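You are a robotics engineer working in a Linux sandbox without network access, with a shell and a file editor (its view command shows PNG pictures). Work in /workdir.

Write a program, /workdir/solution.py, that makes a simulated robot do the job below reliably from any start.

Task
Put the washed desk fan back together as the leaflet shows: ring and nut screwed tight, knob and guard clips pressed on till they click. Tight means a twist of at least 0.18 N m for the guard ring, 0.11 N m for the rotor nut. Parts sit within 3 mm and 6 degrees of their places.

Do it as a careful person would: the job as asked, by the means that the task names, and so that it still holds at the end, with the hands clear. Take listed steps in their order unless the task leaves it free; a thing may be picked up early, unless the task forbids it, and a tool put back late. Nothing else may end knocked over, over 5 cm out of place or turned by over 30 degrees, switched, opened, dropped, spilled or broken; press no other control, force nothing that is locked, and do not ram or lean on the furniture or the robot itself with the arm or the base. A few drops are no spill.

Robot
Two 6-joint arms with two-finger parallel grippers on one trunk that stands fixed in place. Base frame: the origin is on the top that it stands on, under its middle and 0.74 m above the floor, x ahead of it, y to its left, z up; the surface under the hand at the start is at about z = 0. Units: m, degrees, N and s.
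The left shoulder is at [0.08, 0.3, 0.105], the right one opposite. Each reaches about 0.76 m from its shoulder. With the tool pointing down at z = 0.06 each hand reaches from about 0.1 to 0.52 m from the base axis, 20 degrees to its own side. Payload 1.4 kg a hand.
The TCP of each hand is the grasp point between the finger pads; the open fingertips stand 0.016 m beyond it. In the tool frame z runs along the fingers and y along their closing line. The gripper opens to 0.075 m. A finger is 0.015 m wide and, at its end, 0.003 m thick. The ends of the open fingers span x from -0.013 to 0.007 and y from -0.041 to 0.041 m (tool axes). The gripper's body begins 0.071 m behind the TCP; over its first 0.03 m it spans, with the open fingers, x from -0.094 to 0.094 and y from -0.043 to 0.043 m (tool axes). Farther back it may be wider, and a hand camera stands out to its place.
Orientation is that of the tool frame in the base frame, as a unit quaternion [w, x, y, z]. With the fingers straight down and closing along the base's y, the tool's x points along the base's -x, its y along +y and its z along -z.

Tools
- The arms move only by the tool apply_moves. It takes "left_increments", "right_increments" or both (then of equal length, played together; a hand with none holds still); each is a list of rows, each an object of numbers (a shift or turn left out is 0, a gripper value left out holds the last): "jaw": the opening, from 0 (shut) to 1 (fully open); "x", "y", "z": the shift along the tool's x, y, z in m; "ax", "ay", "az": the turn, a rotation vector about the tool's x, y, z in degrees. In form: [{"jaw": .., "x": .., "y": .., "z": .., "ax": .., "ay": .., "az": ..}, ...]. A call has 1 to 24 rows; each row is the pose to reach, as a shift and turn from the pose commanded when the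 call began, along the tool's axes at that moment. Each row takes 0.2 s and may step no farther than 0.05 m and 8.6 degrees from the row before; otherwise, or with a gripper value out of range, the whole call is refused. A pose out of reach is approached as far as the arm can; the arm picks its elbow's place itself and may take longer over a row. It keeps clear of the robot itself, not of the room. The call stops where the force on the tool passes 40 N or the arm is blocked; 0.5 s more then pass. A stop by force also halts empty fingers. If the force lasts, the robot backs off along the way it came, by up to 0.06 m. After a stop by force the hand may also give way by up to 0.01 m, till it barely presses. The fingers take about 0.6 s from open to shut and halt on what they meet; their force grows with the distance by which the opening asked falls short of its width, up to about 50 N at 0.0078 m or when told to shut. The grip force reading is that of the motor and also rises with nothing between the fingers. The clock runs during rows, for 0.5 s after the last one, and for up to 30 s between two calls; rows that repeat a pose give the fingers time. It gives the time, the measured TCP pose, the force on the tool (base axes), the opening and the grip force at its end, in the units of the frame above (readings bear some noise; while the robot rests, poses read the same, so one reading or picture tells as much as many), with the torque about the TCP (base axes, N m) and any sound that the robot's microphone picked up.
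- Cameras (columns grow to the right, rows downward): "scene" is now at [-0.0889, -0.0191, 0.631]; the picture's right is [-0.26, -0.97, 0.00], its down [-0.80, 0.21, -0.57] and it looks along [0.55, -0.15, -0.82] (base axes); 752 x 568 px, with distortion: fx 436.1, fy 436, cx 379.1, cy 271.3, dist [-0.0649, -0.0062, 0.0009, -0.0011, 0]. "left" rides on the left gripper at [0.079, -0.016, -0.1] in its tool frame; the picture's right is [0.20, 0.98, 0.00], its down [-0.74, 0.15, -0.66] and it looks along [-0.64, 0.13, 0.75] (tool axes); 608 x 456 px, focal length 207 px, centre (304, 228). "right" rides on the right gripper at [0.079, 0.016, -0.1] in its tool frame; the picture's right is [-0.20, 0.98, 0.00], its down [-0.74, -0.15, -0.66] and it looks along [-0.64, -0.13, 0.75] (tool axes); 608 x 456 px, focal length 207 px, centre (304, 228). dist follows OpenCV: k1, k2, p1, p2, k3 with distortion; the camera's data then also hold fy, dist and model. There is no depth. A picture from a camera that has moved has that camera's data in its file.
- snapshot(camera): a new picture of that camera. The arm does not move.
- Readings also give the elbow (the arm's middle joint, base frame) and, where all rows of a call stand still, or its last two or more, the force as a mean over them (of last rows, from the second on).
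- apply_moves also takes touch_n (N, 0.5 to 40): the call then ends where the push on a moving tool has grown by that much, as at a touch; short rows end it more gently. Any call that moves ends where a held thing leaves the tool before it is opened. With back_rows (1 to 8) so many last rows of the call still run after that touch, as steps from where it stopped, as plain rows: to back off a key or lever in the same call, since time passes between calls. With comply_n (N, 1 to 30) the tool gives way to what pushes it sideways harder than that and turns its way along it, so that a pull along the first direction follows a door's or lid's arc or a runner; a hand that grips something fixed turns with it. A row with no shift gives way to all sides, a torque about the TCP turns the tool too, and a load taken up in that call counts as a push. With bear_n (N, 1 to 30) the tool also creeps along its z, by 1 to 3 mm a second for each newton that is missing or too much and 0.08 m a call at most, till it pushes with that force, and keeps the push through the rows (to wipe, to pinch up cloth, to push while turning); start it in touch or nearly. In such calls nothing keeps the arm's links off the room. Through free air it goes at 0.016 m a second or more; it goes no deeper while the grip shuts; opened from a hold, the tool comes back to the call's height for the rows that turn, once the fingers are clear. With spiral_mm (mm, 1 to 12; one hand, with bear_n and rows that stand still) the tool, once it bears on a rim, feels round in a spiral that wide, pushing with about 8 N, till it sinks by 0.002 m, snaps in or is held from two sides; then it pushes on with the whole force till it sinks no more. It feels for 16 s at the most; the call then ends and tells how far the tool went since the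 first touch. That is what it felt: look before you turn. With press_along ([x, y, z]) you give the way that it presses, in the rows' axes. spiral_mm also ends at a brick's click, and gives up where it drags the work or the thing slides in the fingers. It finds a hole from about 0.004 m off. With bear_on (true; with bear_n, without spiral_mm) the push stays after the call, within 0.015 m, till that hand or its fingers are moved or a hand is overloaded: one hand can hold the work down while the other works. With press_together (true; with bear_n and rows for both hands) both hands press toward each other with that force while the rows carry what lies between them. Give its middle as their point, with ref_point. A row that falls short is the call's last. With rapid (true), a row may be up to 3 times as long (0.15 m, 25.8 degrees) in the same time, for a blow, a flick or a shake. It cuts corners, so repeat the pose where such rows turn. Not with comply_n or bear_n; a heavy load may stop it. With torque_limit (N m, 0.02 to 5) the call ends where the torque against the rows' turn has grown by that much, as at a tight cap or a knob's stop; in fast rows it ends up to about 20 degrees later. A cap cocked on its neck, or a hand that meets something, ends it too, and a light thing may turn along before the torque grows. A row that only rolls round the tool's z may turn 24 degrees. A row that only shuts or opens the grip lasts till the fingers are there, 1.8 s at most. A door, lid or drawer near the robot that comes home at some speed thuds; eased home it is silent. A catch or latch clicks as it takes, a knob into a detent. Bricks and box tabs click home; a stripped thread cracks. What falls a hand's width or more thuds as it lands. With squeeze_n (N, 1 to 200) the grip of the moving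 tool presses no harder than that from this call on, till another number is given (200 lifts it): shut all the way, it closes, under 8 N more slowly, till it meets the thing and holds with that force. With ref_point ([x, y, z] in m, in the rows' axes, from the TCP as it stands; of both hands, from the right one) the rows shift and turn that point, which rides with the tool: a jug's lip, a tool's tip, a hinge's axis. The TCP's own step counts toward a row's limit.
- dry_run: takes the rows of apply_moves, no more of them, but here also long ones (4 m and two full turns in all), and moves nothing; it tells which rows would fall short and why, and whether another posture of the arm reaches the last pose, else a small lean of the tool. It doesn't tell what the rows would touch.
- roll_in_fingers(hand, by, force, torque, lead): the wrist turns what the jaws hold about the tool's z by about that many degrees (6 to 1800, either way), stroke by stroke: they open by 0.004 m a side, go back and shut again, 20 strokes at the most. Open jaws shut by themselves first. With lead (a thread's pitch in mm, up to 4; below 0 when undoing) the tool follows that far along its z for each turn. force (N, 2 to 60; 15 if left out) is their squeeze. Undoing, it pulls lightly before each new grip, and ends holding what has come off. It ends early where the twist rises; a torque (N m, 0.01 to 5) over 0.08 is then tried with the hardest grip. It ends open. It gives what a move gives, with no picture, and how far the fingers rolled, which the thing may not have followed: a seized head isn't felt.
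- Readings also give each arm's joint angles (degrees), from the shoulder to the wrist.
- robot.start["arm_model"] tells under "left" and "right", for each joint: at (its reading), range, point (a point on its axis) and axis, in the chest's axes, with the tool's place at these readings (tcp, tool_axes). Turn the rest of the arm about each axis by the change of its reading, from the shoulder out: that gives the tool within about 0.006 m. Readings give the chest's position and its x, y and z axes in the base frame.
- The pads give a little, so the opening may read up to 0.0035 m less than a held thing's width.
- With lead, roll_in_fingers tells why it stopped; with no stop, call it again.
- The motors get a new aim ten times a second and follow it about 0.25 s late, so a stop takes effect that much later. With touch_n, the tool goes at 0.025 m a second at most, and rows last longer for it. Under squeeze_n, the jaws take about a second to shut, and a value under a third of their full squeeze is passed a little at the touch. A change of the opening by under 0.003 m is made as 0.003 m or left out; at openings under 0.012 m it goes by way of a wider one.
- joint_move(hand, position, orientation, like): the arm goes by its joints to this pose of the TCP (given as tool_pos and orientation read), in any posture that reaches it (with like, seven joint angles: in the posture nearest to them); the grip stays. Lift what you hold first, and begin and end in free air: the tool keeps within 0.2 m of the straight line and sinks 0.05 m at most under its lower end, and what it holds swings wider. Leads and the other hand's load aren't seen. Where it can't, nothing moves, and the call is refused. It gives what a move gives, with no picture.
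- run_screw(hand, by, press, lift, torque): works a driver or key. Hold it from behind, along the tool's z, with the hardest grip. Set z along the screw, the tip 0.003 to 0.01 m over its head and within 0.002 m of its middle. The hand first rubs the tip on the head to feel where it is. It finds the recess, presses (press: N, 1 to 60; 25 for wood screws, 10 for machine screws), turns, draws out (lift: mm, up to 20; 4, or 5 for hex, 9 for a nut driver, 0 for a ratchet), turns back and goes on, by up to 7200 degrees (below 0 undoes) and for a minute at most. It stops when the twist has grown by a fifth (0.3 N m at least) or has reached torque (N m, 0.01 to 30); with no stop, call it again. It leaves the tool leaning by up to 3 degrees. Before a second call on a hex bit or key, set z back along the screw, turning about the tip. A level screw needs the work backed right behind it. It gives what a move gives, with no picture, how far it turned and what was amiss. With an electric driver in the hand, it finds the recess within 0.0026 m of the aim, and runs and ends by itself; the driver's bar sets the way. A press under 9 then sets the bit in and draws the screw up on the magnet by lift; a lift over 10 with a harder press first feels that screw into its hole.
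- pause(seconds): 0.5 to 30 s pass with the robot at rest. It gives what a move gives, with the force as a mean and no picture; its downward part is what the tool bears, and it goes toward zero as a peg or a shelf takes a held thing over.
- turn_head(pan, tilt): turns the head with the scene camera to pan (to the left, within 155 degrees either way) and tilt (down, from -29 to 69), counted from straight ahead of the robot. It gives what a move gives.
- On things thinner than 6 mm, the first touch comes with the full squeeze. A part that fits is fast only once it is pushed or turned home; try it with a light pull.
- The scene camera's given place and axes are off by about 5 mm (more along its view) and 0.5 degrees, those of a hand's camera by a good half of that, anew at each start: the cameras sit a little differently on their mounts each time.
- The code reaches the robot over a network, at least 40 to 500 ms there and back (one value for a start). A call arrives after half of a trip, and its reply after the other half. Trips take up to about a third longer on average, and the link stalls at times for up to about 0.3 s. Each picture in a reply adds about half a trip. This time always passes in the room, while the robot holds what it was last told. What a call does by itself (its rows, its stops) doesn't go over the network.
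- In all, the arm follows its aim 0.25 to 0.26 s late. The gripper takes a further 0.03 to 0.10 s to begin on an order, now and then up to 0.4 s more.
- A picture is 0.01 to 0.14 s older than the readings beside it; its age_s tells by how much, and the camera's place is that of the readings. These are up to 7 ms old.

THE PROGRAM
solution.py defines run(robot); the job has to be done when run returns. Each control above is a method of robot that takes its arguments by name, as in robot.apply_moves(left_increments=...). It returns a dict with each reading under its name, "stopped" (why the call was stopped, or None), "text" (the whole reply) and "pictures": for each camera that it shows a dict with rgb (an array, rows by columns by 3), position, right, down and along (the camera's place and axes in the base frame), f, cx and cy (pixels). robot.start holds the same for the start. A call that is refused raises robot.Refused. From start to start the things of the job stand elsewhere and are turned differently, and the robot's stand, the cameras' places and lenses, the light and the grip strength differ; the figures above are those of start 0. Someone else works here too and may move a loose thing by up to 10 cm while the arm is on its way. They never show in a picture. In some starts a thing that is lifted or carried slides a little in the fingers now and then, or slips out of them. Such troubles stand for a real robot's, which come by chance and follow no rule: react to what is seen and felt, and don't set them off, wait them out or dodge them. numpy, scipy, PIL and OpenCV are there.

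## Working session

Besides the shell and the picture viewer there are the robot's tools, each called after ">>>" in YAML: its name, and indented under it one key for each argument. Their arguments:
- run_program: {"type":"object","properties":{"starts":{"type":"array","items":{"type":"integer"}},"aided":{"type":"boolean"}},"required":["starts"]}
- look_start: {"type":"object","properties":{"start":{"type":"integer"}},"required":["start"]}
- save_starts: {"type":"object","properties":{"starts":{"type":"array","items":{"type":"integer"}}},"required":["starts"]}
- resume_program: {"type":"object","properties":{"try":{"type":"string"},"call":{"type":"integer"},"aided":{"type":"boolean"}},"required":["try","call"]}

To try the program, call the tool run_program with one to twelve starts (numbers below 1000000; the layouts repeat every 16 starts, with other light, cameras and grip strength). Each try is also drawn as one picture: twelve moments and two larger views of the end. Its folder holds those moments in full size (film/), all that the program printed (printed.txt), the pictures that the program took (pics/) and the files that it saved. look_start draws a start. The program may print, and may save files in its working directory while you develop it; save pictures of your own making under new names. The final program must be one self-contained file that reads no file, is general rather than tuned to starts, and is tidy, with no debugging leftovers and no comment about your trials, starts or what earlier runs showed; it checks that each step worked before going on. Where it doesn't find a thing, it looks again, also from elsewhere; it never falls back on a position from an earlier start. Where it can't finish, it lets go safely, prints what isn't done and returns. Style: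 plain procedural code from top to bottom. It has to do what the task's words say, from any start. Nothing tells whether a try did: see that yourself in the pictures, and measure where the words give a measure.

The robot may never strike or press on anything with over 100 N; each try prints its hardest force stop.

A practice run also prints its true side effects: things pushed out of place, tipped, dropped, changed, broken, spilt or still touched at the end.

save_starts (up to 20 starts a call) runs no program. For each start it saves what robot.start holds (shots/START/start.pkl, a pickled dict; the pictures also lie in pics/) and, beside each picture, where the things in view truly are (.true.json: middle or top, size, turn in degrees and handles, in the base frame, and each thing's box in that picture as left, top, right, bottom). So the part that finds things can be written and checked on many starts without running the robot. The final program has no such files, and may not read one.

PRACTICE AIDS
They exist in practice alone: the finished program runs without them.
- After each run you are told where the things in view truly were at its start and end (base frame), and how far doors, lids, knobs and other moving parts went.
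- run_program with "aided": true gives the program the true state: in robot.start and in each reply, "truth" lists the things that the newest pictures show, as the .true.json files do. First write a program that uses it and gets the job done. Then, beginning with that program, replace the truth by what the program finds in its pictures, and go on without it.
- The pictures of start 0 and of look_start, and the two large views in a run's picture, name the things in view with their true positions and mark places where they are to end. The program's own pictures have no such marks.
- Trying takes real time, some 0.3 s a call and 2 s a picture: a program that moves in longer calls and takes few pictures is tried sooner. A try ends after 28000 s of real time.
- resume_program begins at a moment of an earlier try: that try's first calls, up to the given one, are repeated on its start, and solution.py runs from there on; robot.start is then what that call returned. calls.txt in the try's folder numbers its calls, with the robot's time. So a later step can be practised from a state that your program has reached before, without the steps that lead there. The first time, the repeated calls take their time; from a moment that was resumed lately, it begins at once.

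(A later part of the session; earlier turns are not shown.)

```bash
cd /workdir; ls -la . src dev; wc -l src/*.py dev/*.py; cat src/a_geometry.py src/b_motion.py
```

```text
.:
total 40
drwxr-xr-x  9 agent agent 4096 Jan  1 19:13 .
drwxr-xr-x 22 root  root  4096 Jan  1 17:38 ..
drwxr-xr-x  3 agent agent 4096 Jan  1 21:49 dev
drwxr-xr-x  2 agent agent 4096 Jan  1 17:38 pics
drwxr-xr-x 49 agent agent 4096 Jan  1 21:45 runs
drwxr-xr-x 18 agent agent 4096 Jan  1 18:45 shots
-rw-r--r--  1 agent agent 1370 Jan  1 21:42 solution.py
drwxr-xr-x  2 agent agent 4096 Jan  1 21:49 src
drwxr-xr-x  3 agent agent 4096 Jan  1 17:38 start0
drwxr-xr-x  2 agent agent 4096 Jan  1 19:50 v

dev:
total 112
drwxr-xr-x 3 agent agent 4096 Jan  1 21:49 .
drwxr-xr-x 9 agent agent 4096 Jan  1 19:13 ..
drwxr-xr-x 2 agent agent 4096 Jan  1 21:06 __pycache__
-rw-r--r-- 1 agent agent 3085 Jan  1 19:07 ba.py
-rw-r--r-- 1 agent agent 4218 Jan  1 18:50 base.py
-rw-r--r-- 1 agent agent 6161 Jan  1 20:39 devlib.py
-rw-r--r-- 1 agent agent 2726 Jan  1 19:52 dims.py
-rw-r--r-- 1 agent agent 2573 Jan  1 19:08 errfit.py
-rw-r--r-- 1 agent agent  274 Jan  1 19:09 errfit_g.py
-rw-r--r-- 1 agent agent 9620 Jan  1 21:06 exp.py
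-rw-r--r-- 1 agent agent 3119 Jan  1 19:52 geo.py
-rw-r--r-- 1 agent agent 1643 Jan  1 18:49 kin.py
-rw-r--r-- 1 agent agent 1595 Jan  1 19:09 lag.py
-rw-r--r-- 1 agent agent 1042 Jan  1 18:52 mont.py
-rw-r--r-- 1 agent agent 2105 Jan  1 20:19 see.py
-rw-r--r-- 1 agent agent 3033 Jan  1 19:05 sfm.py
-rw-r--r-- 1 agent agent  508 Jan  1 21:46 sv.py
-rw-r--r-- 1 agent agent 1163 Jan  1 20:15 t1.py
-rw-r--r-- 1 agent agent  913 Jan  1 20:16 t2.py
-rw-r--r-- 1 agent agent 1055 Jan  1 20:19 t3.py
-rw-r--r-- 1 agent agent 1050 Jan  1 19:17 t_cal.py
-rw-r--r-- 1 agent agent 1566 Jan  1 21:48 t_col.py
-rw-r--r-- 1 agent agent  654 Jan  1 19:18 t_geo.py
-rw-r--r-- 1 agent agent  899 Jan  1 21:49 t_sv.py

src:
total 80
drwxr-xr-x 2 agent agent  4096 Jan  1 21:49 .
drwxr-xr-x 9 agent agent  4096 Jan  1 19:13 ..
-rw-r--r-- 1 agent agent  7372 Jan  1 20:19 a_geometry.py
-rw-r--r-- 1 agent agent  7458 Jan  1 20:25 b_motion.py
-rw-r--r-- 1 agent agent 10433 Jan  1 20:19 c_cameras.py
-rw-r--r-- 1 agent agent  7898 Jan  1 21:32 d_shapes.py
-rw-r--r-- 1 agent agent 11551 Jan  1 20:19 e_fitting.py
-rw-r--r-- 1 agent agent  6137 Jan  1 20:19 f_planning.py
-rw-r--r-- 1 agent agent  4136 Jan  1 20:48 g_handling.py
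-rw-r--r-- 1 agent agent  6107 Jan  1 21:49 h_survey.py
   222 src/a_geometry.py
   162 src/b_motion.py
   205 src/c_cameras.py
   138 src/d_shapes.py
   200 src/e_fitting.py
   126 src/f_planning.py
    80 src/g_handling.py
   113 src/h_survey.py
    40 dev/ba.py
    86 dev/base.py
   103 dev/devlib.py
    39 dev/dims.py
    43 dev/errfit.py
     5 dev/errfit_g.py
   136 dev/exp.py
    52 dev/geo.py
    37 dev/kin.py
    27 dev/lag.py
    19 dev/mont.py
    32 dev/see.py
    58 dev/sfm.py
    11 dev/sv.py
    19 dev/t1.py
    16 dev/t2.py
    16 dev/t3.py
    15 dev/t_cal.py
    26 dev/t_col.py
    11 dev/t_geo.py
    17 dev/t_sv.py
  2054 total
"""Puts the washed desk fan back together in the order of its leaflet."""
import math

import cv2
import numpy as np
from scipy import ndimage, sparse
from scipy.linalg import block_diag
from scipy.sparse.csgraph import connected_components
from scipy.spatial import ConvexHull
from scipy.spatial.transform import Rotation

HANDS = ('left', 'right')
UP = np.array([0., 0., 1.])
MM = 0.001
DEG = math.pi / 180
FULL_GAP = 0.075
NOW = {}    # the robot and its newest readings
ARM = {}    # per hand: joint model, calibration, command, load
WORLD = []  # the fan's parts, where they were last seen
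STAND = dict(pose=np.eye(4), head=np.eye(4))    # the robot's stand on the table; the head camera's mount


# ---------------------------------------------------------------- geometry
# A pose is a 4 x 4 matrix. Angles are in radians unless a name says otherwise.

def skew(v):
    return np.array([[0, -v[2], v[1]], [v[2], 0, -v[0]], [-v[1], v[0], 0]], float)


def rot(v):
    angle = math.sqrt(v[0] * v[0] + v[1] * v[1] + v[2] * v[2])
    k = skew(v)
    if angle < 1e-9:
        return np.eye(3) + k
    return np.eye(3) + math.sin(angle) / angle * k + (1 - math.cos(angle)) / angle ** 2 * k @ k


def rotvec(r):
    v = np.array([r[2, 1] - r[1, 2], r[0, 2] - r[2, 0], r[1, 0] - r[0, 1]]) / 2
    sin, cos = math.sqrt(v @ v), (r[0, 0] + r[1, 1] + r[2, 2] - 1) / 2
    if cos < -0.95:
        return Rotation.from_matrix(r).as_rotvec()
    return v if sin < 1e-9 else v * math.atan2(sin, cos) / sin


def pose(position=(0, 0, 0), rotation=None):
    t = np.eye(4)
    t[:3, 3] = position
    if rotation is not None:
        t[:3, :3] = rotation
    return t


def upright(position, yaw=0.):
    return pose(position, rot(UP * yaw))


def inv(t):
    return pose(-t[:3, :3].T @ t[:3, 3], t[:3, :3].T)


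def apply(t, points):
    return np.asarray(points, float) @ t[:3, :3].T + t[:3, 3]


def nudged(t, step):
    """The pose shifted by step[:3] and turned about its own origin by step[3:]."""
    return pose(t[:3, 3] + step[:3], rot(step[3:]) @ t[:3, :3])


def raised(t, height):
    return pose(t[:3, 3] + UP * height, t[:3, :3])


def gap(a, b):
    """The step that takes pose a to pose b."""
    return np.concatenate([b[:3, 3] - a[:3, 3], rotvec(b[:3, :3] @ a[:3, :3].T)])


def norm(v):
    return float(np.linalg.norm(v))


def wrap(angle, period=2 * math.pi):
    return (angle + period / 2) % period - period / 2


def yaw_of(t):
    return math.atan2(t[1, 0] - t[0, 1], t[0, 0] + t[1, 1])


def lean_of(t):
    return math.acos(max(-1., min(1., t[2, 2])))


def orthonormal(columns):
    u, _, vt = np.linalg.svd(np.array(columns, float).T)
    return u @ vt


def hand_axes(heading, tilt):
    """Tool axes with a level closing line, the fingers leaning from straight down toward the heading."""
    return rot(UP * heading) @ rot([0, -tilt, 0]) @ np.diag([-1., 1., -1.])


# -------------------------------------------------------------- kinematics
# The joint readings come from the motors. The links stand off them by an offset that is
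# calibrated at each start, and bend a little under load.

JOINTS = [0, 1, 3, 4, 5, 6]
BEND = np.array([0.04, 0.04, 0.07, 0.12, 0.6, 0.3]) * DEG    # per N m
PLAY = np.array([0.1, 0., 0., 0.03, 0.06, 0.03]) * DEG


def set_up_arm(hand, start):
    model = start['arm_model'][hand]
    chest = np.array(start['chest position'])
    axes = np.array(model['axis'])[JOINTS]
    arm = ARM[hand] = dict(
        at=np.radians(model['at'])[JOINTS], range=np.radians(model['range'])[JOINTS],
        point=np.array(model['point'])[JOINTS] + chest, axis=axes / np.linalg.norm(axes, axis=1)[:, None],
        tool=pose(model['tcp'] + chest, orthonormal(model['tool_axes'])),
        offset=np.zeros(6), shift=np.zeros(3), mount=np.eye(4), slack=np.zeros(6), load=None,
        sag=np.array([0., -0.15, 0.1, -0.1, 0., 0.]) * DEG, drag=np.array([0.22, 0.5, 0.27, 0.33, 0.32, 0.27]) * DEG)
    arm['k'] = np.array([skew(a) for a in arm['axis']])
    arm['kk'] = arm['k'] @ arm['k']
    arm['camera'] = inv(arm['tool']) @ given_pose(start['pictures'][hand])
    arm['aim'] = arm['q'] = arm['at'].copy()


def given_pose(picture):
    return pose(picture['position'], orthonormal([picture['right'], picture['down'], picture['along']]))


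def chain(hand, q):
    """Tool pose, joint points and joint axes for these link angles."""
    arm = ARM[hand]
    d = (q - arm['at'])[:, None, None]
    turns = np.eye(3) + np.sin(d) * arm['k'] + (1 - np.cos(d)) * arm['kk']
    r, t = np.eye(3), np.zeros(3)
    points, axes = np.empty((6, 3)), np.empty((6, 3))
    for i in range(6):
        points[i], axes[i] = r @ arm['point'][i] + t, r @ arm['axis'][i]
        r = r @ turns[i]
        t = points[i] - r @ arm['point'][i]
    return pose(t, r) @ arm['tool'], points, axes


def levers(point, points, axes):
    """Jacobian of a frame at this point."""
    d, a = (point - points).T, axes.T
    return np.array([a[1] * d[2] - a[2] * d[1], a[2] * d[0] - a[0] * d[2], a[0] * d[1] - a[1] * d[0], *a])


def jacobian(hand, q):
    tool, points, axes = chain(hand, q)
    return levers(tool[:3, 3], points, axes)


def weight_torques(tool, points, axes):
    centres = np.array([points[0], (points[1] + points[2]) / 2, (points[2] + points[3]) / 2, points[4], points[5],
                        apply(tool, [-0.035, 0, -0.095])])
    weights = 9.8 * np.array([0, 1.2, 0.9, 0.45, 0.4, 0.6])
    beyond = np.cumsum((weights[:, None] * centres)[::-1], 0)[::-1] - np.cumsum(weights[::-1])[::-1, None] * points
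    return axes[:, 1] * beyond[:, 0] - axes[:, 0] * beyond[:, 1]


def link_angles(hand, q, slack=0.):
    return q + ARM[hand]['offset'] + BEND * weight_torques(*chain(hand, q)) + slack


def footing(hand):
    return STAND['pose'] @ pose(ARM[hand]['shift'])


def true_tool(hand, q, slack=0.):
    return footing(hand) @ chain(hand, link_angles(hand, q, slack))[0]


def solve_chain(hand, target, q):
    for _ in range(25):
        tool, points, axes = chain(hand, q)
        error = gap(tool, target)
        if np.abs(error).max() < 2e-5:
            return q
        j = levers(tool[:3, 3], points, axes)
        step = np.linalg.solve(j.T @ j + 1e-5 * np.eye(6), j.T @ error)
        q = q + step * min(1., 0.5 / np.abs(step).max())
    return None


def motor_angles(hand, target, near=None):
    """Motor angles that truly bring the tool to this pose, or None."""
    arm = ARM[hand]
    target = inv(footing(hand)) @ target
    if near is None:
        near = np.array([bearing(hand, target[:3, 3]) * arm['axis'][0, 2], 0.35, 1.4, 1., math.pi / 2, 0.])
    links = solve_chain(hand, target, near)
    if links is None:
        return None
    return 2 * (links - arm['offset']) + arm['offset'] - link_angles(hand, links - arm['offset'])


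def margin(hand, q):
    """How far the joints are from their ends."""
    if q is None:
        return -1.
    ends = ARM[hand]['range']
    return float(min((q - ends[:, 0]).min(), (ends[:, 1] - q).min(), q[2] - 18 * DEG))


def bearing(hand, point):
    d = np.asarray(point)[:2] - ARM[hand]['point'][0, :2]
    return math.atan2(d[1], d[0])


def reach(hand, point):
    return norm(np.asarray(point)[:2] - ARM[hand]['point'][0, :2])


def around(hand, angle, radius, height):
    return np.append(ARM[hand]['point'][0, :2] + radius * np.array([math.cos(angle), math.sin(angle)]), height)


# ------------------------------------------------------------------ motion
# Each joint is a spring with friction. Aims are set beyond the wanted angles by what the
# friction takes, and by what is needed for a push.

STIFF = np.array([80., 80., 80., 10., 10., 10.])    # N m per radian
SCATTER = 0.16 * DEG                                # how exactly a joint can be put

def call(name, **arguments):
    reply = getattr(NOW['robot'], name)(**arguments)
    if 'left_tool_pos' in reply:
        take_readings(reply)
    return reply


def take_readings(reply):
    NOW['reply'] = reply
    for hand in HANDS:
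        arm = ARM[hand]
        w, x, y, z = reply[hand + '_orientation']
        read = pose(reply[hand + '_tool_pos'], Rotation.from_quat([x, y, z, w]).as_matrix())
        q = np.radians(reply[hand + '_joint angles'])[JOINTS]
        tool, points, axes = chain(hand, q)
        weight = np.array([1 / 1e-4] * 3 + [1 / 8e-4] * 3)
        j = levers(tool[:3, 3], points, axes) * weight[:, None]
        q = q + np.linalg.solve(j.T @ j + np.eye(6) / 6e-4 ** 2, j.T @ (gap(tool, read) * weight))
        moved = np.abs(q - arm['q']) > 0.08 * DEG
        arm['slack'] = np.clip(arm['slack'] - (q - arm['q']) * moved, -PLAY, PLAY)
        arm['q'] = q


def tool_now(hand):
    return true_tool(hand, ARM[hand]['q'], ARM[hand]['slack'])


def rows_for(hand, aims, jaw):
    start = chain(hand, ARM[hand]['aim'])[0]
    rows = []
    for q in aims:
        t = inv(start) @ chain(hand, q)[0]
        values = np.concatenate([t[:3, 3], np.degrees(rotvec(t[:3, :3]))])
        rows.append(dict(zip(('x', 'y', 'z', 'ax', 'ay', 'az'), map(float, values))))
        if jaw is not None:
            rows[-1]['jaw'] = float(min(1., max(0., jaw)))
    return rows


def play(paths, jaw=None, **options):
    """Sends each hand through its list of joint aims. Tells whether it ran without a stop."""
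    length = max(len(path) for path in paths.values())
    paths = {hand: list(path) + [path[-1]] * (length - len(path)) for hand, path in paths.items()}
    for first in range(0, length, 24):
        rows = {hand + '_increments': rows_for(hand, path[first:first + 24], jaw) for hand, path in paths.items()}
        reply = call('apply_moves', **rows, **options)
        short = reply['stopped'] or 'out of reach' in reply['text']
        for hand, path in paths.items():
            ARM[hand]['aim'] = ARM[hand]['q'] if short else path[first:first + 24][-1]
        if short:
            return False
    return True


def drive(hand, path, jaw=None, pushes=None, learn=False):
    """Takes the motors through these angles. Pushes: a force and a torque at the TCP for each of them."""
    arm = ARM[hand]
    aims, held, way = [], arm['q'], np.zeros(6)
    for k, q in enumerate(path):
        moving = np.abs(q - held) > 0.06 * DEG
        way, held = np.where(moving, np.sign(q - held), way), np.where(moving, q, held)
        aims.append(q + arm['sag'] + way * arm['drag'])
        if pushes is not None:
            aims[-1] += jacobian(hand, q).T @ pushes[k] / STIFF
    done = play({hand: aims}, jaw)
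    if done and learn:
        miss = np.clip(path[-1] - arm['q'], -0.6 * DEG, 0.6 * DEG) * np.abs(way)
        arm['sag'] = arm['sag'] + 0.45 * miss
        arm['drag'] = np.clip(arm['drag'] + 0.15 * miss * way, 0.1 * DEG, 1.2 * DEG)
    return done


def paced(hand, corners, stride):
    """Motor angles along these corners, a row's length apart, that start and end gently."""
    fine = np.vstack([np.linspace(a, b, 5)[1:] for a, b in zip(corners, corners[1:])])
    fine = np.vstack([corners[0], fine])
    tools = [chain(hand, q)[0] for q in fine]
    steps = [gap(a, b) for a, b in zip(tools, tools[1:])]
    way = np.cumsum([0] + [max(norm(s[:3]) / stride, norm(s[3:]) / min(6.5 * DEG, 5 * stride), 1e-6) for s in steps])
    last = min(1., way[-1])
    main = np.linspace(0, way[-1] - 0.6 * last, math.ceil(way[-1] - 0.6 * last) + 1)
    stops = np.concatenate([[0.35 * main[1]], main[1:], way[-1] - last * np.array([0.3, 0.12, 0.035, 0])])
    return list(np.array([np.interp(stops, way, angles) for angles in fine.T]).T)


def line(hand, target):
    """Motor angles along the straight line to this pose, or None."""
    corners = [ARM[hand]['q']]
    start = true_tool(hand, corners[0])
    step = gap(start, target)
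    count = math.ceil(max(norm(step[:3]) / 0.015, norm(step[3:]) / (10 * DEG), 1))
    for k in range(1, count + 1):
        corners.append(motor_angles(hand, nudged(start, step * k / count), corners[-1]))
        if margin(hand, corners[-1]) < min(0.7 * DEG, margin(hand, corners[0])):
            return None
    return corners


def glide(hand, target, stride=0.012, jaw=None, learn=True):
    corners = line(hand, target)
    return corners is not None and drive(hand, paced(hand, corners, stride), jaw, learn=learn)


def dip_way(hand, point):
    """How this point of the tool moves for each metre that the shoulder alone lowers it, and the angles for that."""
    tool, points, axes = chain(hand, link_angles(hand, ARM[hand]['q']))
    lever = footing(hand)[:3, :3] @ levers(apply(tool, point), points, axes)[:3, 1]
    return lever / -lever[2], np.eye(6)[1] / -lever[2]


def dip(hand, point, depth):
    """Lowers or lifts the hand by the shoulder alone: the other joints stick, so the path is exact."""
    q, step = ARM[hand]['q'], depth * dip_way(hand, point)[1]
    return drive(hand, [q + step * f for f in np.linspace(0, 1, 3 + int(abs(depth) / 0.002))[1:]] + [q + step])


def settle(hand, target, point, across=0.5 * MM, up=1.2 * MM, turn=1. * DEG, hover=0., tries=7):
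    """Brings this point of the tool to its place in the target pose, moving only the joints that help.

    With hover it ends that much higher, from where a dip leads to the place."""
    weight = np.diag(1 / np.array([across, across, up, turn, turn, turn]))
    if hover:
        way, angles = dip_way(hand, point)
        weight[:2, 2] = way[:2] / across
        target = nudged(target, -hover * jacobian(hand, ARM[hand]['q']) @ angles)
    for attempt in range(tries + 1):
        q = ARM[hand]['q']
        error = weight @ gap(tool_now(hand) @ pose(point), target @ pose(point))
        if max(norm(error[:2]), abs(error[2]), norm(error[3:])) < 1 or attempt == tries:
            return norm(error[:2]) < 2
        tool, points, axes = chain(hand, link_angles(hand, q))
        j = weight @ levers(apply(tool, point), points, axes)
        choices = []
        for subset in range(1, 64):
            used = j * [(subset >> i) & 1 for i in range(6)]
            step = np.linalg.solve(used.T @ used + np.eye(6) / (20 * DEG) ** 2, used.T @ error)
            choices.append((norm(error - used @ step) ** 2 + norm(used * SCATTER) ** 2, subset, step))
        step = min(choices)[2]
        step = np.where(np.abs(step) > 1e-9, np.sign(step) * np.maximum(np.abs(step), 0.07 * DEG), 0)
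        wanted = np.clip(q + step, *(ARM[hand]['range'] + [0.5 * DEG, -0.5 * DEG]).T)
        if not drive(hand, [q + (wanted - q) * f for f in (0.5, 0.85, 1)], learn=True):
            return False


def set_jaw(hand, opening, squeeze=None):
    """Opens or shuts the fingers; returns the gap between them."""
    options = {} if squeeze is None else dict(squeeze_n=squeeze)
    play({hand: [ARM[hand]['aim']] * 2}, opening / FULL_GAP, **options)
    return finger_gap(hand)


def finger_gap(hand):
    return NOW['reply'][hand + '_finger_gap']
```

```bash
cd /workdir; cat src/c_cameras.py src/d_shapes.py
```

```text
# ----------------------------------------------------------------- cameras

def make_view(name, picture):
    view = dict(name=name, rgb=picture['rgb'], given=given_pose(picture), clock=NOW['reply']['clock'],
                f=np.array([picture['f'], picture.get('fy', picture['f'])]),
                centre=np.array([picture['cx'], picture['cy']]), dist=np.array(picture.get('dist', np.zeros(5))),
                arms={h: (ARM[h]['q'].copy(), ARM[h]['slack'].copy(), NOW['reply'][h + '_finger_gap']) for h in HANDS})
    view['pose'] = modelled_pose(view)
    return view


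def look(name):
    return make_view(name, call('snapshot', camera=name)['pictures'][name])


def modelled_pose(view):
    """Where the camera truly was, by the calibration."""
    name = view['name']
    if name == 'scene':
        return STAND['pose'] @ view['given'] @ STAND['head']
    q, slack, _ = view['arms'][name]
    return true_tool(name, q, slack) @ ARM[name]['camera'] @ ARM[name]['mount']


def to_pixels(view, local):
    """Pixels of points given in the camera's frame."""
    xy = local[..., :2] / np.maximum(local[..., 2:], 1e-3)
    if view['name'] == 'scene':
        k1, k2, p1, p2, k3 = view['dist']
        x, y = xy[..., 0], xy[..., 1]
        r2 = np.minimum(x * x + y * y, 2.)
        scale = 1 + r2 * (k1 + r2 * (k2 + r2 * k3))
        xy = np.stack([x * scale + 2 * p1 * x * y + p2 * (r2 + 2 * x * x),
                       y * scale + p1 * (r2 + 2 * y * y) + 2 * p2 * x * y], -1)
    return xy * view['f'] + view['centre'] - 0.5


def project(view, points):
    return to_pixels(view, apply(inv(view['pose']), points))


def rays(view, pixels):
    """Directions of these pixels in the camera's frame, with a depth of one."""
    pixels = np.asarray(pixels, float).reshape(-1, 2)
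    local = np.ones((len(pixels), 3))
    local[:, :2] = (pixels + 0.5 - view['centre']) / view['f']
    for _ in range(6 if view['name'] == 'scene' else 0):
        local[:, :2] += (pixels - to_pixels(view, local)) / view['f']
    return local


def on_level(view, pixels, height):
    """Where the rays of these pixels meet a level plane."""
    d = rays(view, pixels) @ view['pose'][:3, :3].T
    origin = view['pose'][:3, 3]
    return origin + d * ((height - origin[2]) / np.minimum(d[:, 2:], -1e-3))


def sample(image, pixels):
    pixels = np.asarray(pixels, np.float32)
    return cv2.remap(image, pixels[..., 0], pixels[..., 1], cv2.INTER_LINEAR, borderMode=cv2.BORDER_REPLICATE)


def inside(view, pixels, border=2):
    height, width = view['rgb'].shape[:2]
    return np.all((pixels > border) & (pixels < np.array([width, height]) - 1 - border), -1)


# ------------------------------------------------------------- calibration
# Marks on the room, seen from several postures, give the joint offsets and the camera mounts.

def find_marks(view):
    """Finds features in the picture as turned to face straight ahead, where they look alike from all postures."""
    facing = orthonormal([[0, -1, 0], [-0.34, 0, -0.94], [0.94, 0, -0.34]])
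    focal, centre = (420., [500, 60]) if view['name'] == 'scene' else (300., [560, 330])
    turn = view['pose'][:3, :3].T @ facing
    grid = np.stack([*np.meshgrid(np.arange(1120.), np.arange(800.)), np.ones((800, 1120))], -1)
    grid[..., :2] = (grid[..., :2] - centre) / focal
    local = grid @ turn.T
    pixels = to_pixels(view, local).astype(np.float32)
    grey = cv2.cvtColor(view['rgb'], cv2.COLOR_RGB2GRAY)
    free = np.ones_like(grey)
    if view['name'] != 'scene':
        free[175:] = cv2.erode(np.uint8(cv2.blur(grey, (7, 7)) > 0.5 * np.median(grey)), np.ones((13, 13)))[175:]
        free[275:, 125:485] = 0
    mask = np.uint8(inside(view, pixels, 4) & (local[..., 2] > 0.3 * np.linalg.norm(local, axis=-1))) * sample(free, pixels)
    turned = cv2.remap(grey, pixels[..., 0], pixels[..., 1], cv2.INTER_CUBIC)
    sift = cv2.SIFT_create(1500, contrastThreshold=0.025, enable_precise_upscale=True)
    points, view['looks'] = sift.detectAndCompute(turned, mask)
    local = np.array([[(k.pt[0] - centre[0]) / focal, (k.pt[1] - centre[1]) / focal, 1] for k in points]).reshape(-1, 3) @ turn.T
    view['marks'] = local[:, :2] / local[:, 2:]
    view['matches'] = {}


def match_marks(a, b):
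    if min(len(a['marks']), len(b['marks'])) < 20:
        return np.zeros((0, 2), int)
    pairs = np.array([(m.queryIdx, m.trainIdx) for m, n in cv2.BFMatcher().knnMatch(a['looks'], b['looks'], k=2)
                      if m.distance < 0.72 * n.distance], int).reshape(-1, 2)
    if len(pairs) < 15:
        return pairs[:0]
    _, fits = cv2.findEssentialMat(a['marks'][pairs[:, 0]], b['marks'][pairs[:, 1]], np.eye(3), cv2.RANSAC, 0.999, 0.005)
    return pairs[fits.ravel() > 0] if fits is not None and fits.sum() >= 15 else pairs[:0]


def mark_tracks(views):
    """For each sighting of a mark that three or more views share: the view, the mark and where it was seen."""
    first = np.cumsum([0] + [len(v['marks']) for v in views])
    links = []
    for i, a in enumerate(views):
        nearest = sorted(range(i), key=lambda k: norm(gap(a['pose'], views[k]['pose']) * ([1] * 3 + [0.1] * 3)))
        for k in nearest[:6] + nearest[6::3]:
            if k not in a['matches']:
                a['matches'][k] = match_marks(a, views[k])
        links += [pairs + [first[i], first[k]] for k, pairs in a['matches'].items()]
    links = np.vstack(links)
    _, mark = connected_components(sparse.coo_matrix((np.ones(len(links)), links.T), (first[-1],) * 2), directed=False)
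    seer = np.repeat(np.arange(len(views)), np.diff(first))
    count = np.bincount(mark)
    keep = ((count >= 3) & (np.bincount(np.unique(np.c_[mark, seer], axis=0)[:, 0]) >= 0.85 * count))[mark]
    return seer[keep], np.unique(mark[keep], return_inverse=True)[1], np.vstack([v['marks'] for v in views])[keep]


def sum_by(index, values, count):
    picker = sparse.csr_matrix((np.ones(len(index)), (index, np.arange(len(index)))), (count, len(index)))
    return (picker @ values.reshape(len(index), -1)).reshape(count, *values.shape[1:])


def calibration_values():
    mount = lambda t: gap(np.eye(4), t)
    return np.concatenate([np.concatenate([mount(ARM[h]['mount']), ARM[h]['offset'], ARM[h]['shift']]) for h in HANDS]
                          + [mount(STAND['head'])])


def set_calibration(values):
    for hand, v in zip(HANDS, values[:30].reshape(2, 15)):
        ARM[hand].update(mount=nudged(np.eye(4), v[:6]), offset=v[6:12], shift=v[12:])
    STAND['head'] = nudged(np.eye(4), values[30:])


def calibration_levers(view):
    """How the view's modelled pose changes with each calibration value."""
    j = np.zeros((6, 36))
    first = 30 if view['name'] == 'scene' else 15 * HANDS.index(view['name'])
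    t = modelled_pose(view)
    j[:3, first:first + 3] = j[3:, first + 3:first + 6] = t[:3, :3]
    if view['name'] != 'scene':
        _, points, axes = chain(view['name'], link_angles(view['name'], view['arms'][view['name']][0]))
        j[:, first + 6:first + 12] = levers(t[:3, 3], apply(footing(view['name']), points), axes)
        j[:3, first + 12:first + 15] = np.eye(3)
    return j


def calibrate(views):
    """Bundle adjustment of marks, views and calibration. Returns how many sightings fit in each view."""
    for view in views:
        if 'marks' not in view:
            find_marks(view)
    seer, mark, seen = mark_tracks(views)
    n_views, n_marks = len(views), mark.max() + 1
    poses = np.array([modelled_pose(v) for v in views])
    focal = np.array([v['f'][0] for v in views])[seer, None]
    d = np.einsum('nij,nj->ni', poses[seer, :3, :3], np.c_[seen, np.ones(len(seen))])
    across = np.eye(3) - d[:, :, None] * d[:, None] / (d * d).sum(1)[:, None, None]
    guess = poses[seer, :3, 3] + 0.5 * d
    marks = np.linalg.solve(sum_by(mark, across + 0.002 * np.eye(3), n_marks),
                            sum_by(mark, across @ poses[seer, :3, 3:] + 0.002 * guess[..., None], n_marks))[..., 0]
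    doubt = np.array(2 * ([3 * MM] * 3 + [0.25 * DEG] * 3 + [4 * DEG] * 6 + [8 * MM, 4 * MM, 1.5 * MM])
                     + [5 * MM] * 3 + [0.5 * DEG] * 3)
    wobble = np.array([0.35 * MM] * 3 + [0.07 * DEG] * 3)
    for turn in range(22):
        arms = marks[mark] - poses[seer, :3, 3]
        local = np.einsum('nji,nj->ni', poses[seer, :3, :3], arms)
        depth = np.maximum(local[:, 2:], 0.02)
        miss = (seen - local[:, :2] / depth) * focal
        size, scale = np.linalg.norm(miss, axis=1), max(0.4, 25 * 0.7 ** turn)
        weight = ((local[:, 2] > 0.04) * (size < max(3., 20 * scale)) / (1 + (size / scale) ** 2) / scale ** 2)[:, None, None]
        lens = np.concatenate([np.broadcast_to(np.eye(2), (len(seen), 2, 2)), (-local[:, :2] / depth)[..., None]], 2)
        by_mark = lens * (focal / depth)[..., None] @ poses[seer, :3, :3].transpose(0, 2, 1)
        by_view = np.concatenate([-by_mark, np.cross(by_mark, arms[:, None])], 2)
        mark_t, view_t = weight * by_mark.transpose(0, 2, 1), weight * by_view.transpose(0, 2, 1)
        spread = np.linalg.inv(sum_by(mark, mark_t @ by_mark, n_marks) + 30 * np.eye(3))
        pull = sum_by(mark, mark_t @ miss[..., None], n_marks)
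        ties = sum_by(mark * n_views + seer, view_t @ by_mark, n_marks * n_views).reshape(n_marks, -1, 3)
        h, g = np.zeros((6 * n_views + 36,) * 2), np.zeros(6 * n_views + 36)
        h[:-36, :-36] -= np.tensordot(ties @ spread, ties, ([0, 2], [0, 2]))
        g[:-36] = sum_by(seer, view_t @ miss[..., None], n_views).ravel() - (ties @ spread @ pull).sum(0).ravel()
        for k, block in enumerate(sum_by(seer, view_t @ by_view, n_views)):
            h[6 * k:6 * k + 6, 6 * k:6 * k + 6] += block
            j = np.zeros((6, len(g)))
            j[:, 6 * k:6 * k + 6], j[:, -36:] = np.eye(6), -calibration_levers(views[k])
            j /= wobble[:, None]
            h += j.T @ j
            g += j.T @ (gap(poses[k], modelled_pose(views[k])) / wobble)
        h[-36:, -36:] += np.diag(doubt ** -2.)
        g[-36:] -= calibration_values() / doubt ** 2
        step = np.linalg.solve(h, g)
        marks += (spread @ (pull - ties.transpose(0, 2, 1) @ step[:-36, None]))[..., 0]
        poses = np.array([nudged(t, s) for t, s in zip(poses, step[:-36].reshape(-1, 6))])
        set_calibration(calibration_values() + step[-36:])
    for view, t in zip(views, poses):
        view['pose'] = t
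    return np.bincount(seer, size < 1., n_views)


# ------------------------------------------------------------------ shapes
# A shape is made of convex solids, sharp edges and wires. Its origin is the middle of its
# underside; the body's lies under the motor, with x toward the knob. Sizes are given in mm.

def circle(radius, centre=(0, 0), count=0):
    angles = np.linspace(0, 2 * math.pi, count or int(np.clip(3 * radius, 24, 128)), endpoint=False)
    return np.c_[np.cos(angles), np.sin(angles)] * radius + centre


def square(half, count=12):
    side = np.c_[np.full(count, half), np.linspace(-half, half, count + 2)[1:-1]]
    return np.vstack([side @ rot(UP * k * math.pi / 2)[:2, :2].T for k in range(4)])


def corners(x0, x1, half, yaw=0.):
    return np.array([[x0, -half], [x1, -half], [x1, half], [x0, half]]) @ rot(UP * yaw)[:2, :2].T


def at_height(outline, z):
    return np.c_[outline, np.full(len(outline), z)] * MM


def solid(colour, points):
    planes = ConvexHull(points).equations
    return dict(colour=colour, points=points, planes=planes[np.unique(planes.round(4), axis=0, return_index=True)[1]],
                centre=points.mean(0), radius=np.linalg.norm(points - points.mean(0), axis=1).max())


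def slab(colour, outline, z0, z1):
    return solid(colour, np.vstack([at_height(outline, z0), at_height(outline, z1)]))


def lathe(colour, profile, centre=(0, 0)):
    count = len(circle(max(r for r, _ in profile)))
    return solid(colour, np.vstack([at_height(circle(r, centre, count), z) for r, z in profile]))


def edge(outline, z, side=1, face=1):
    """Where a level face (up 1, down -1) meets a wall (outer 1, inner -1): points, tangents and both normals."""
    points = at_height(outline, z)
    ahead, behind = np.roll(points, -1, 0) - points, points - np.roll(points, 1, 0)
    straight = np.abs(np.linalg.norm(ahead, axis=1) - np.linalg.norm(behind, axis=1)) < 1e-6
    along = (ahead + behind) / np.linalg.norm(ahead + behind, axis=1)[:, None]
    return np.stack([points, along, side * np.cross(along, UP), np.tile(face * UP, (len(points), 1))], 1)[straight]


def hoop(radius, z):
    return edge(circle(radius), z)[:, :2]


def spokes(inner, outer, count):
    """Thirty-two wires between two (radius, height) places."""
    profile = np.linspace(inner, outer, count) * MM
    points = np.c_[profile[:, 0], np.zeros(count), profile[:, 1]]
    one = np.stack([points, np.tile((points[-1] - points[0]) / norm(points[-1] - points[0]), (count, 1))], 1)
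    return np.vstack([one @ rot(UP * (k + 0.5) * math.pi / 16).T for k in range(32)])


def shape(solids, edges, posts, wires=(), folds=0):
    """Posts: x, y, radius and top of what to keep clear of. Folds: in how many turns it looks the same; 0 for any."""
    return dict(solids=solids, edges=np.vstack(edges), posts=np.array(posts, float) * MM,
                wires=np.vstack([np.zeros((0, 2, 3)), *wires]), folds=folds)


def joined(form, part, place):
    """A shape with another one added at this place."""
    moved = lambda rows: np.concatenate([apply(place, rows[:, :1]), rows[:, 1:] @ place[:3, :3].T], 1)
    tops = apply(place, part['posts'][:, [0, 1, 3]])
    return dict(solids=form['solids'] + [solid(s['colour'], apply(place, s['points'])) for s in part['solids']],
                edges=np.vstack([form['edges'], moved(part['edges'])]), wires=form['wires'],
                posts=np.vstack([form['posts'], np.c_[tops[:, :2], part['posts'][:, 2], tops[:, 2]]]), folds=1)


def base_outline(inset):
    return np.vstack([circle(r - inset, (x, s * y), 48) for s in (1, -1) for x, y, r in ((104.3, 20, 33.5), (-33.7, 34, 36.6))])


def blade(yaw):
    face = np.array([(16, -6.6, 4.7), (34, -18.4, 4.4), (46, -22.7, 4.5), (59.3, -19.4, 4.7), (72.7, -3, 4), (71.2, 18, 10.4),
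                    (62, 39, 18), (50, 43.2, 18), (40.7, 40.5, 19.4), (32, 30, 19.3), (16, 4.4, 18.2)]) * MM
    return solid('green', np.vstack([face, face - UP * 1.5 * MM]) @ rot(UP * yaw).T)


def rim(z0, z1):
    return [slab(None, corners(85.3, 89.6, 17, k * math.pi / 8), z0 + 0.5, z1 - 0.5) for k in range(16)]


KNOB_PIN = np.array([112.5, 0.])
LUGS = [math.pi / 4 + k * math.pi / 2 for k in range(4)]
PINS = [101 * np.array([math.cos(a), math.sin(a)]) for a in LUGS]
SHAPES = {
    'body': shape(
        [solid('green', np.vstack([at_height(base_outline(i), z) for i, z in ((0, 4), (0, 16), (1.2, 18.8), (4, 20))])),
         lathe('green', [(23, 37), (33.6, 49), (36, 59), (36, 105)]),
         *[slab(None, corners(-13, 13, 5) + (0, y), 20, 82) for y in (-45, 45)],
         *[slab(None, corners(-12, 12, 12) + (0, y), 57, 82) for y in (-46, 46)],
         slab('cream', corners(-15, 15, 15), 105, 108.7), lathe('cream', [(13, 108.7), (13, 119.3), (12, 121)]),
         lathe('steel', [(6.3, 121), (6.3, 126.2)]), lathe('steel', [(3.9, 126.2), (3.9, 166.6), (2.7, 168)]),
         lathe('steel', [(3, 20), (3, 30), (1.6, 31.3)], KNOB_PIN)],
        [edge(circle(36), 105), edge(square(15), 108.7), edge(circle(6.3), 126.2)],
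        [(-34, 34, 38, 20), (-34, -34, 38, 20), (20, 0, 68, 20), (60, 0, 61, 20), (104, 20, 35, 20), (104, -20, 35, 20),
         (0, 0, 37, 105), (0, 46, 17, 82), (0, -46, 17, 82), (0, 0, 21, 109), (0, 0, 13, 121), (0, 0, 6, 168),
         (*KNOB_PIN, 3, 31)], folds=1),
    'knob': shape([lathe('cream', [(13.1, 0), (13.1, 14.1), (10.5, 16)])], [edge(circle(13.1), 14.1)], [(0, 0, 13, 16)]),
    'rear guard': shape(
        [part for a, pin in zip(LUGS, PINS) for part in
         (slab('cream', corners(89, 109, 7.8, a), 43, 48), lathe('cream', [(3, 48), (3, 60.6), (1.6, 62)], pin),
          slab(None, corners(15.7, 27.5, 27.5, a - math.pi / 4), 0.3, 3.7))] + rim(42, 48),
        [edge(square(28, 16), 4), edge(square(15.2), 4, -1), edge(square(15.2), 0, -1, -1),
         edge(circle(91), 48), edge(circle(84.5), 48, -1), edge(circle(91), 42, 1, -1), edge(circle(84.5), 42, -1, -1)],
        [(0, 0, 85, 4), *[(*p, 12, 15) for p in circle(70, count=24)], *[(*p, 5, 48) for p in circle(86.5, count=48)],
         *[(*pin, 9, 48) for pin in PINS], *[(*pin, 3, 62) for pin in PINS]],
        [spokes((42, 5.9), (77, 13.7), 6), spokes((81, 16), (84.4, 35), 4), hoop(81, 12.5)], folds=4),
    'ring': shape([lathe('orange', [(21.7, 0), (21.7, 12)])], [edge(circle(21.8), 12), edge(circle(13.1), 12, -1)],
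                  [(0, 0, 22, 12)]),
    'rotor': shape([lathe('green', [(18, 0), (18, 30)]), *[blade(k * math.pi / 2) for k in range(4)]],
                   [edge(circle(18), 30), edge(circle(4.1), 30, -1)], [(0, 0, 76, 21), (0, 0, 18, 30)], folds=4),
    'nut': shape([lathe('orange', [(14, 0), (14, 14.5), (12, 17.7), (5.3, 20)])], [edge(circle(14), 14.5)],
                 [(0, 0, 14, 20)]),
    'front guard': shape(
        [lathe('green', [(22, 33), (22, 46), (20.3, 48)]), *[lathe(None, [(8.6, 0), (8.6, 4)], pin) for pin in PINS]]
        + rim(0, 6),
        [edge(circle(22), 46), edge(circle(91), 6), edge(circle(84.5), 6, -1), edge(circle(91), 0, 1, -1),
         *[edge(circle(r, pin), 4, side) for pin in PINS for r, side in ((8.7, 1), (3.2, -1))]],
        [(0, 0, 91, 7), (0, 0, 82, 25), (0, 0, 55, 30), (0, 0, 40, 33), (0, 0, 22, 48), *[(*pin, 9, 4) for pin in PINS]],
        [spokes((32, 31.3), (77, 23.9), 7), spokes((87.5, 11), (82.8, 18), 2), hoop(80, 23.8)], folds=4),
    'clip': shape([lathe('green', [(7.1, 0), (7.1, 13.5), (5, 15)])], [edge(circle(7.1), 13.5)], [(0, 0, 7.5, 15)]),
}


def gripper_solids(opening):
    """The fingers and the palm in the tool frame, a little oversize, for what they hide."""
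    inner = [(-7, -1, 17.5), (7.5, -1, 17.5), (-46, -1, -26), (-70, -1, -60), (10.5, -1, -68)]
    outer = [(-7, 4.5, 17.5), (7.5, 4.5, 17.5), (-46, 16, -26), (-70, 22, -68), (10.5, 22, -68)]
    finger = np.array(inner + outer) * MM + [0, opening / 2, 0]
    return [solid(None, finger), solid(None, finger * [1, -1, 1]), slab(None, corners(-100, 11, 52), -105, -57)]
```

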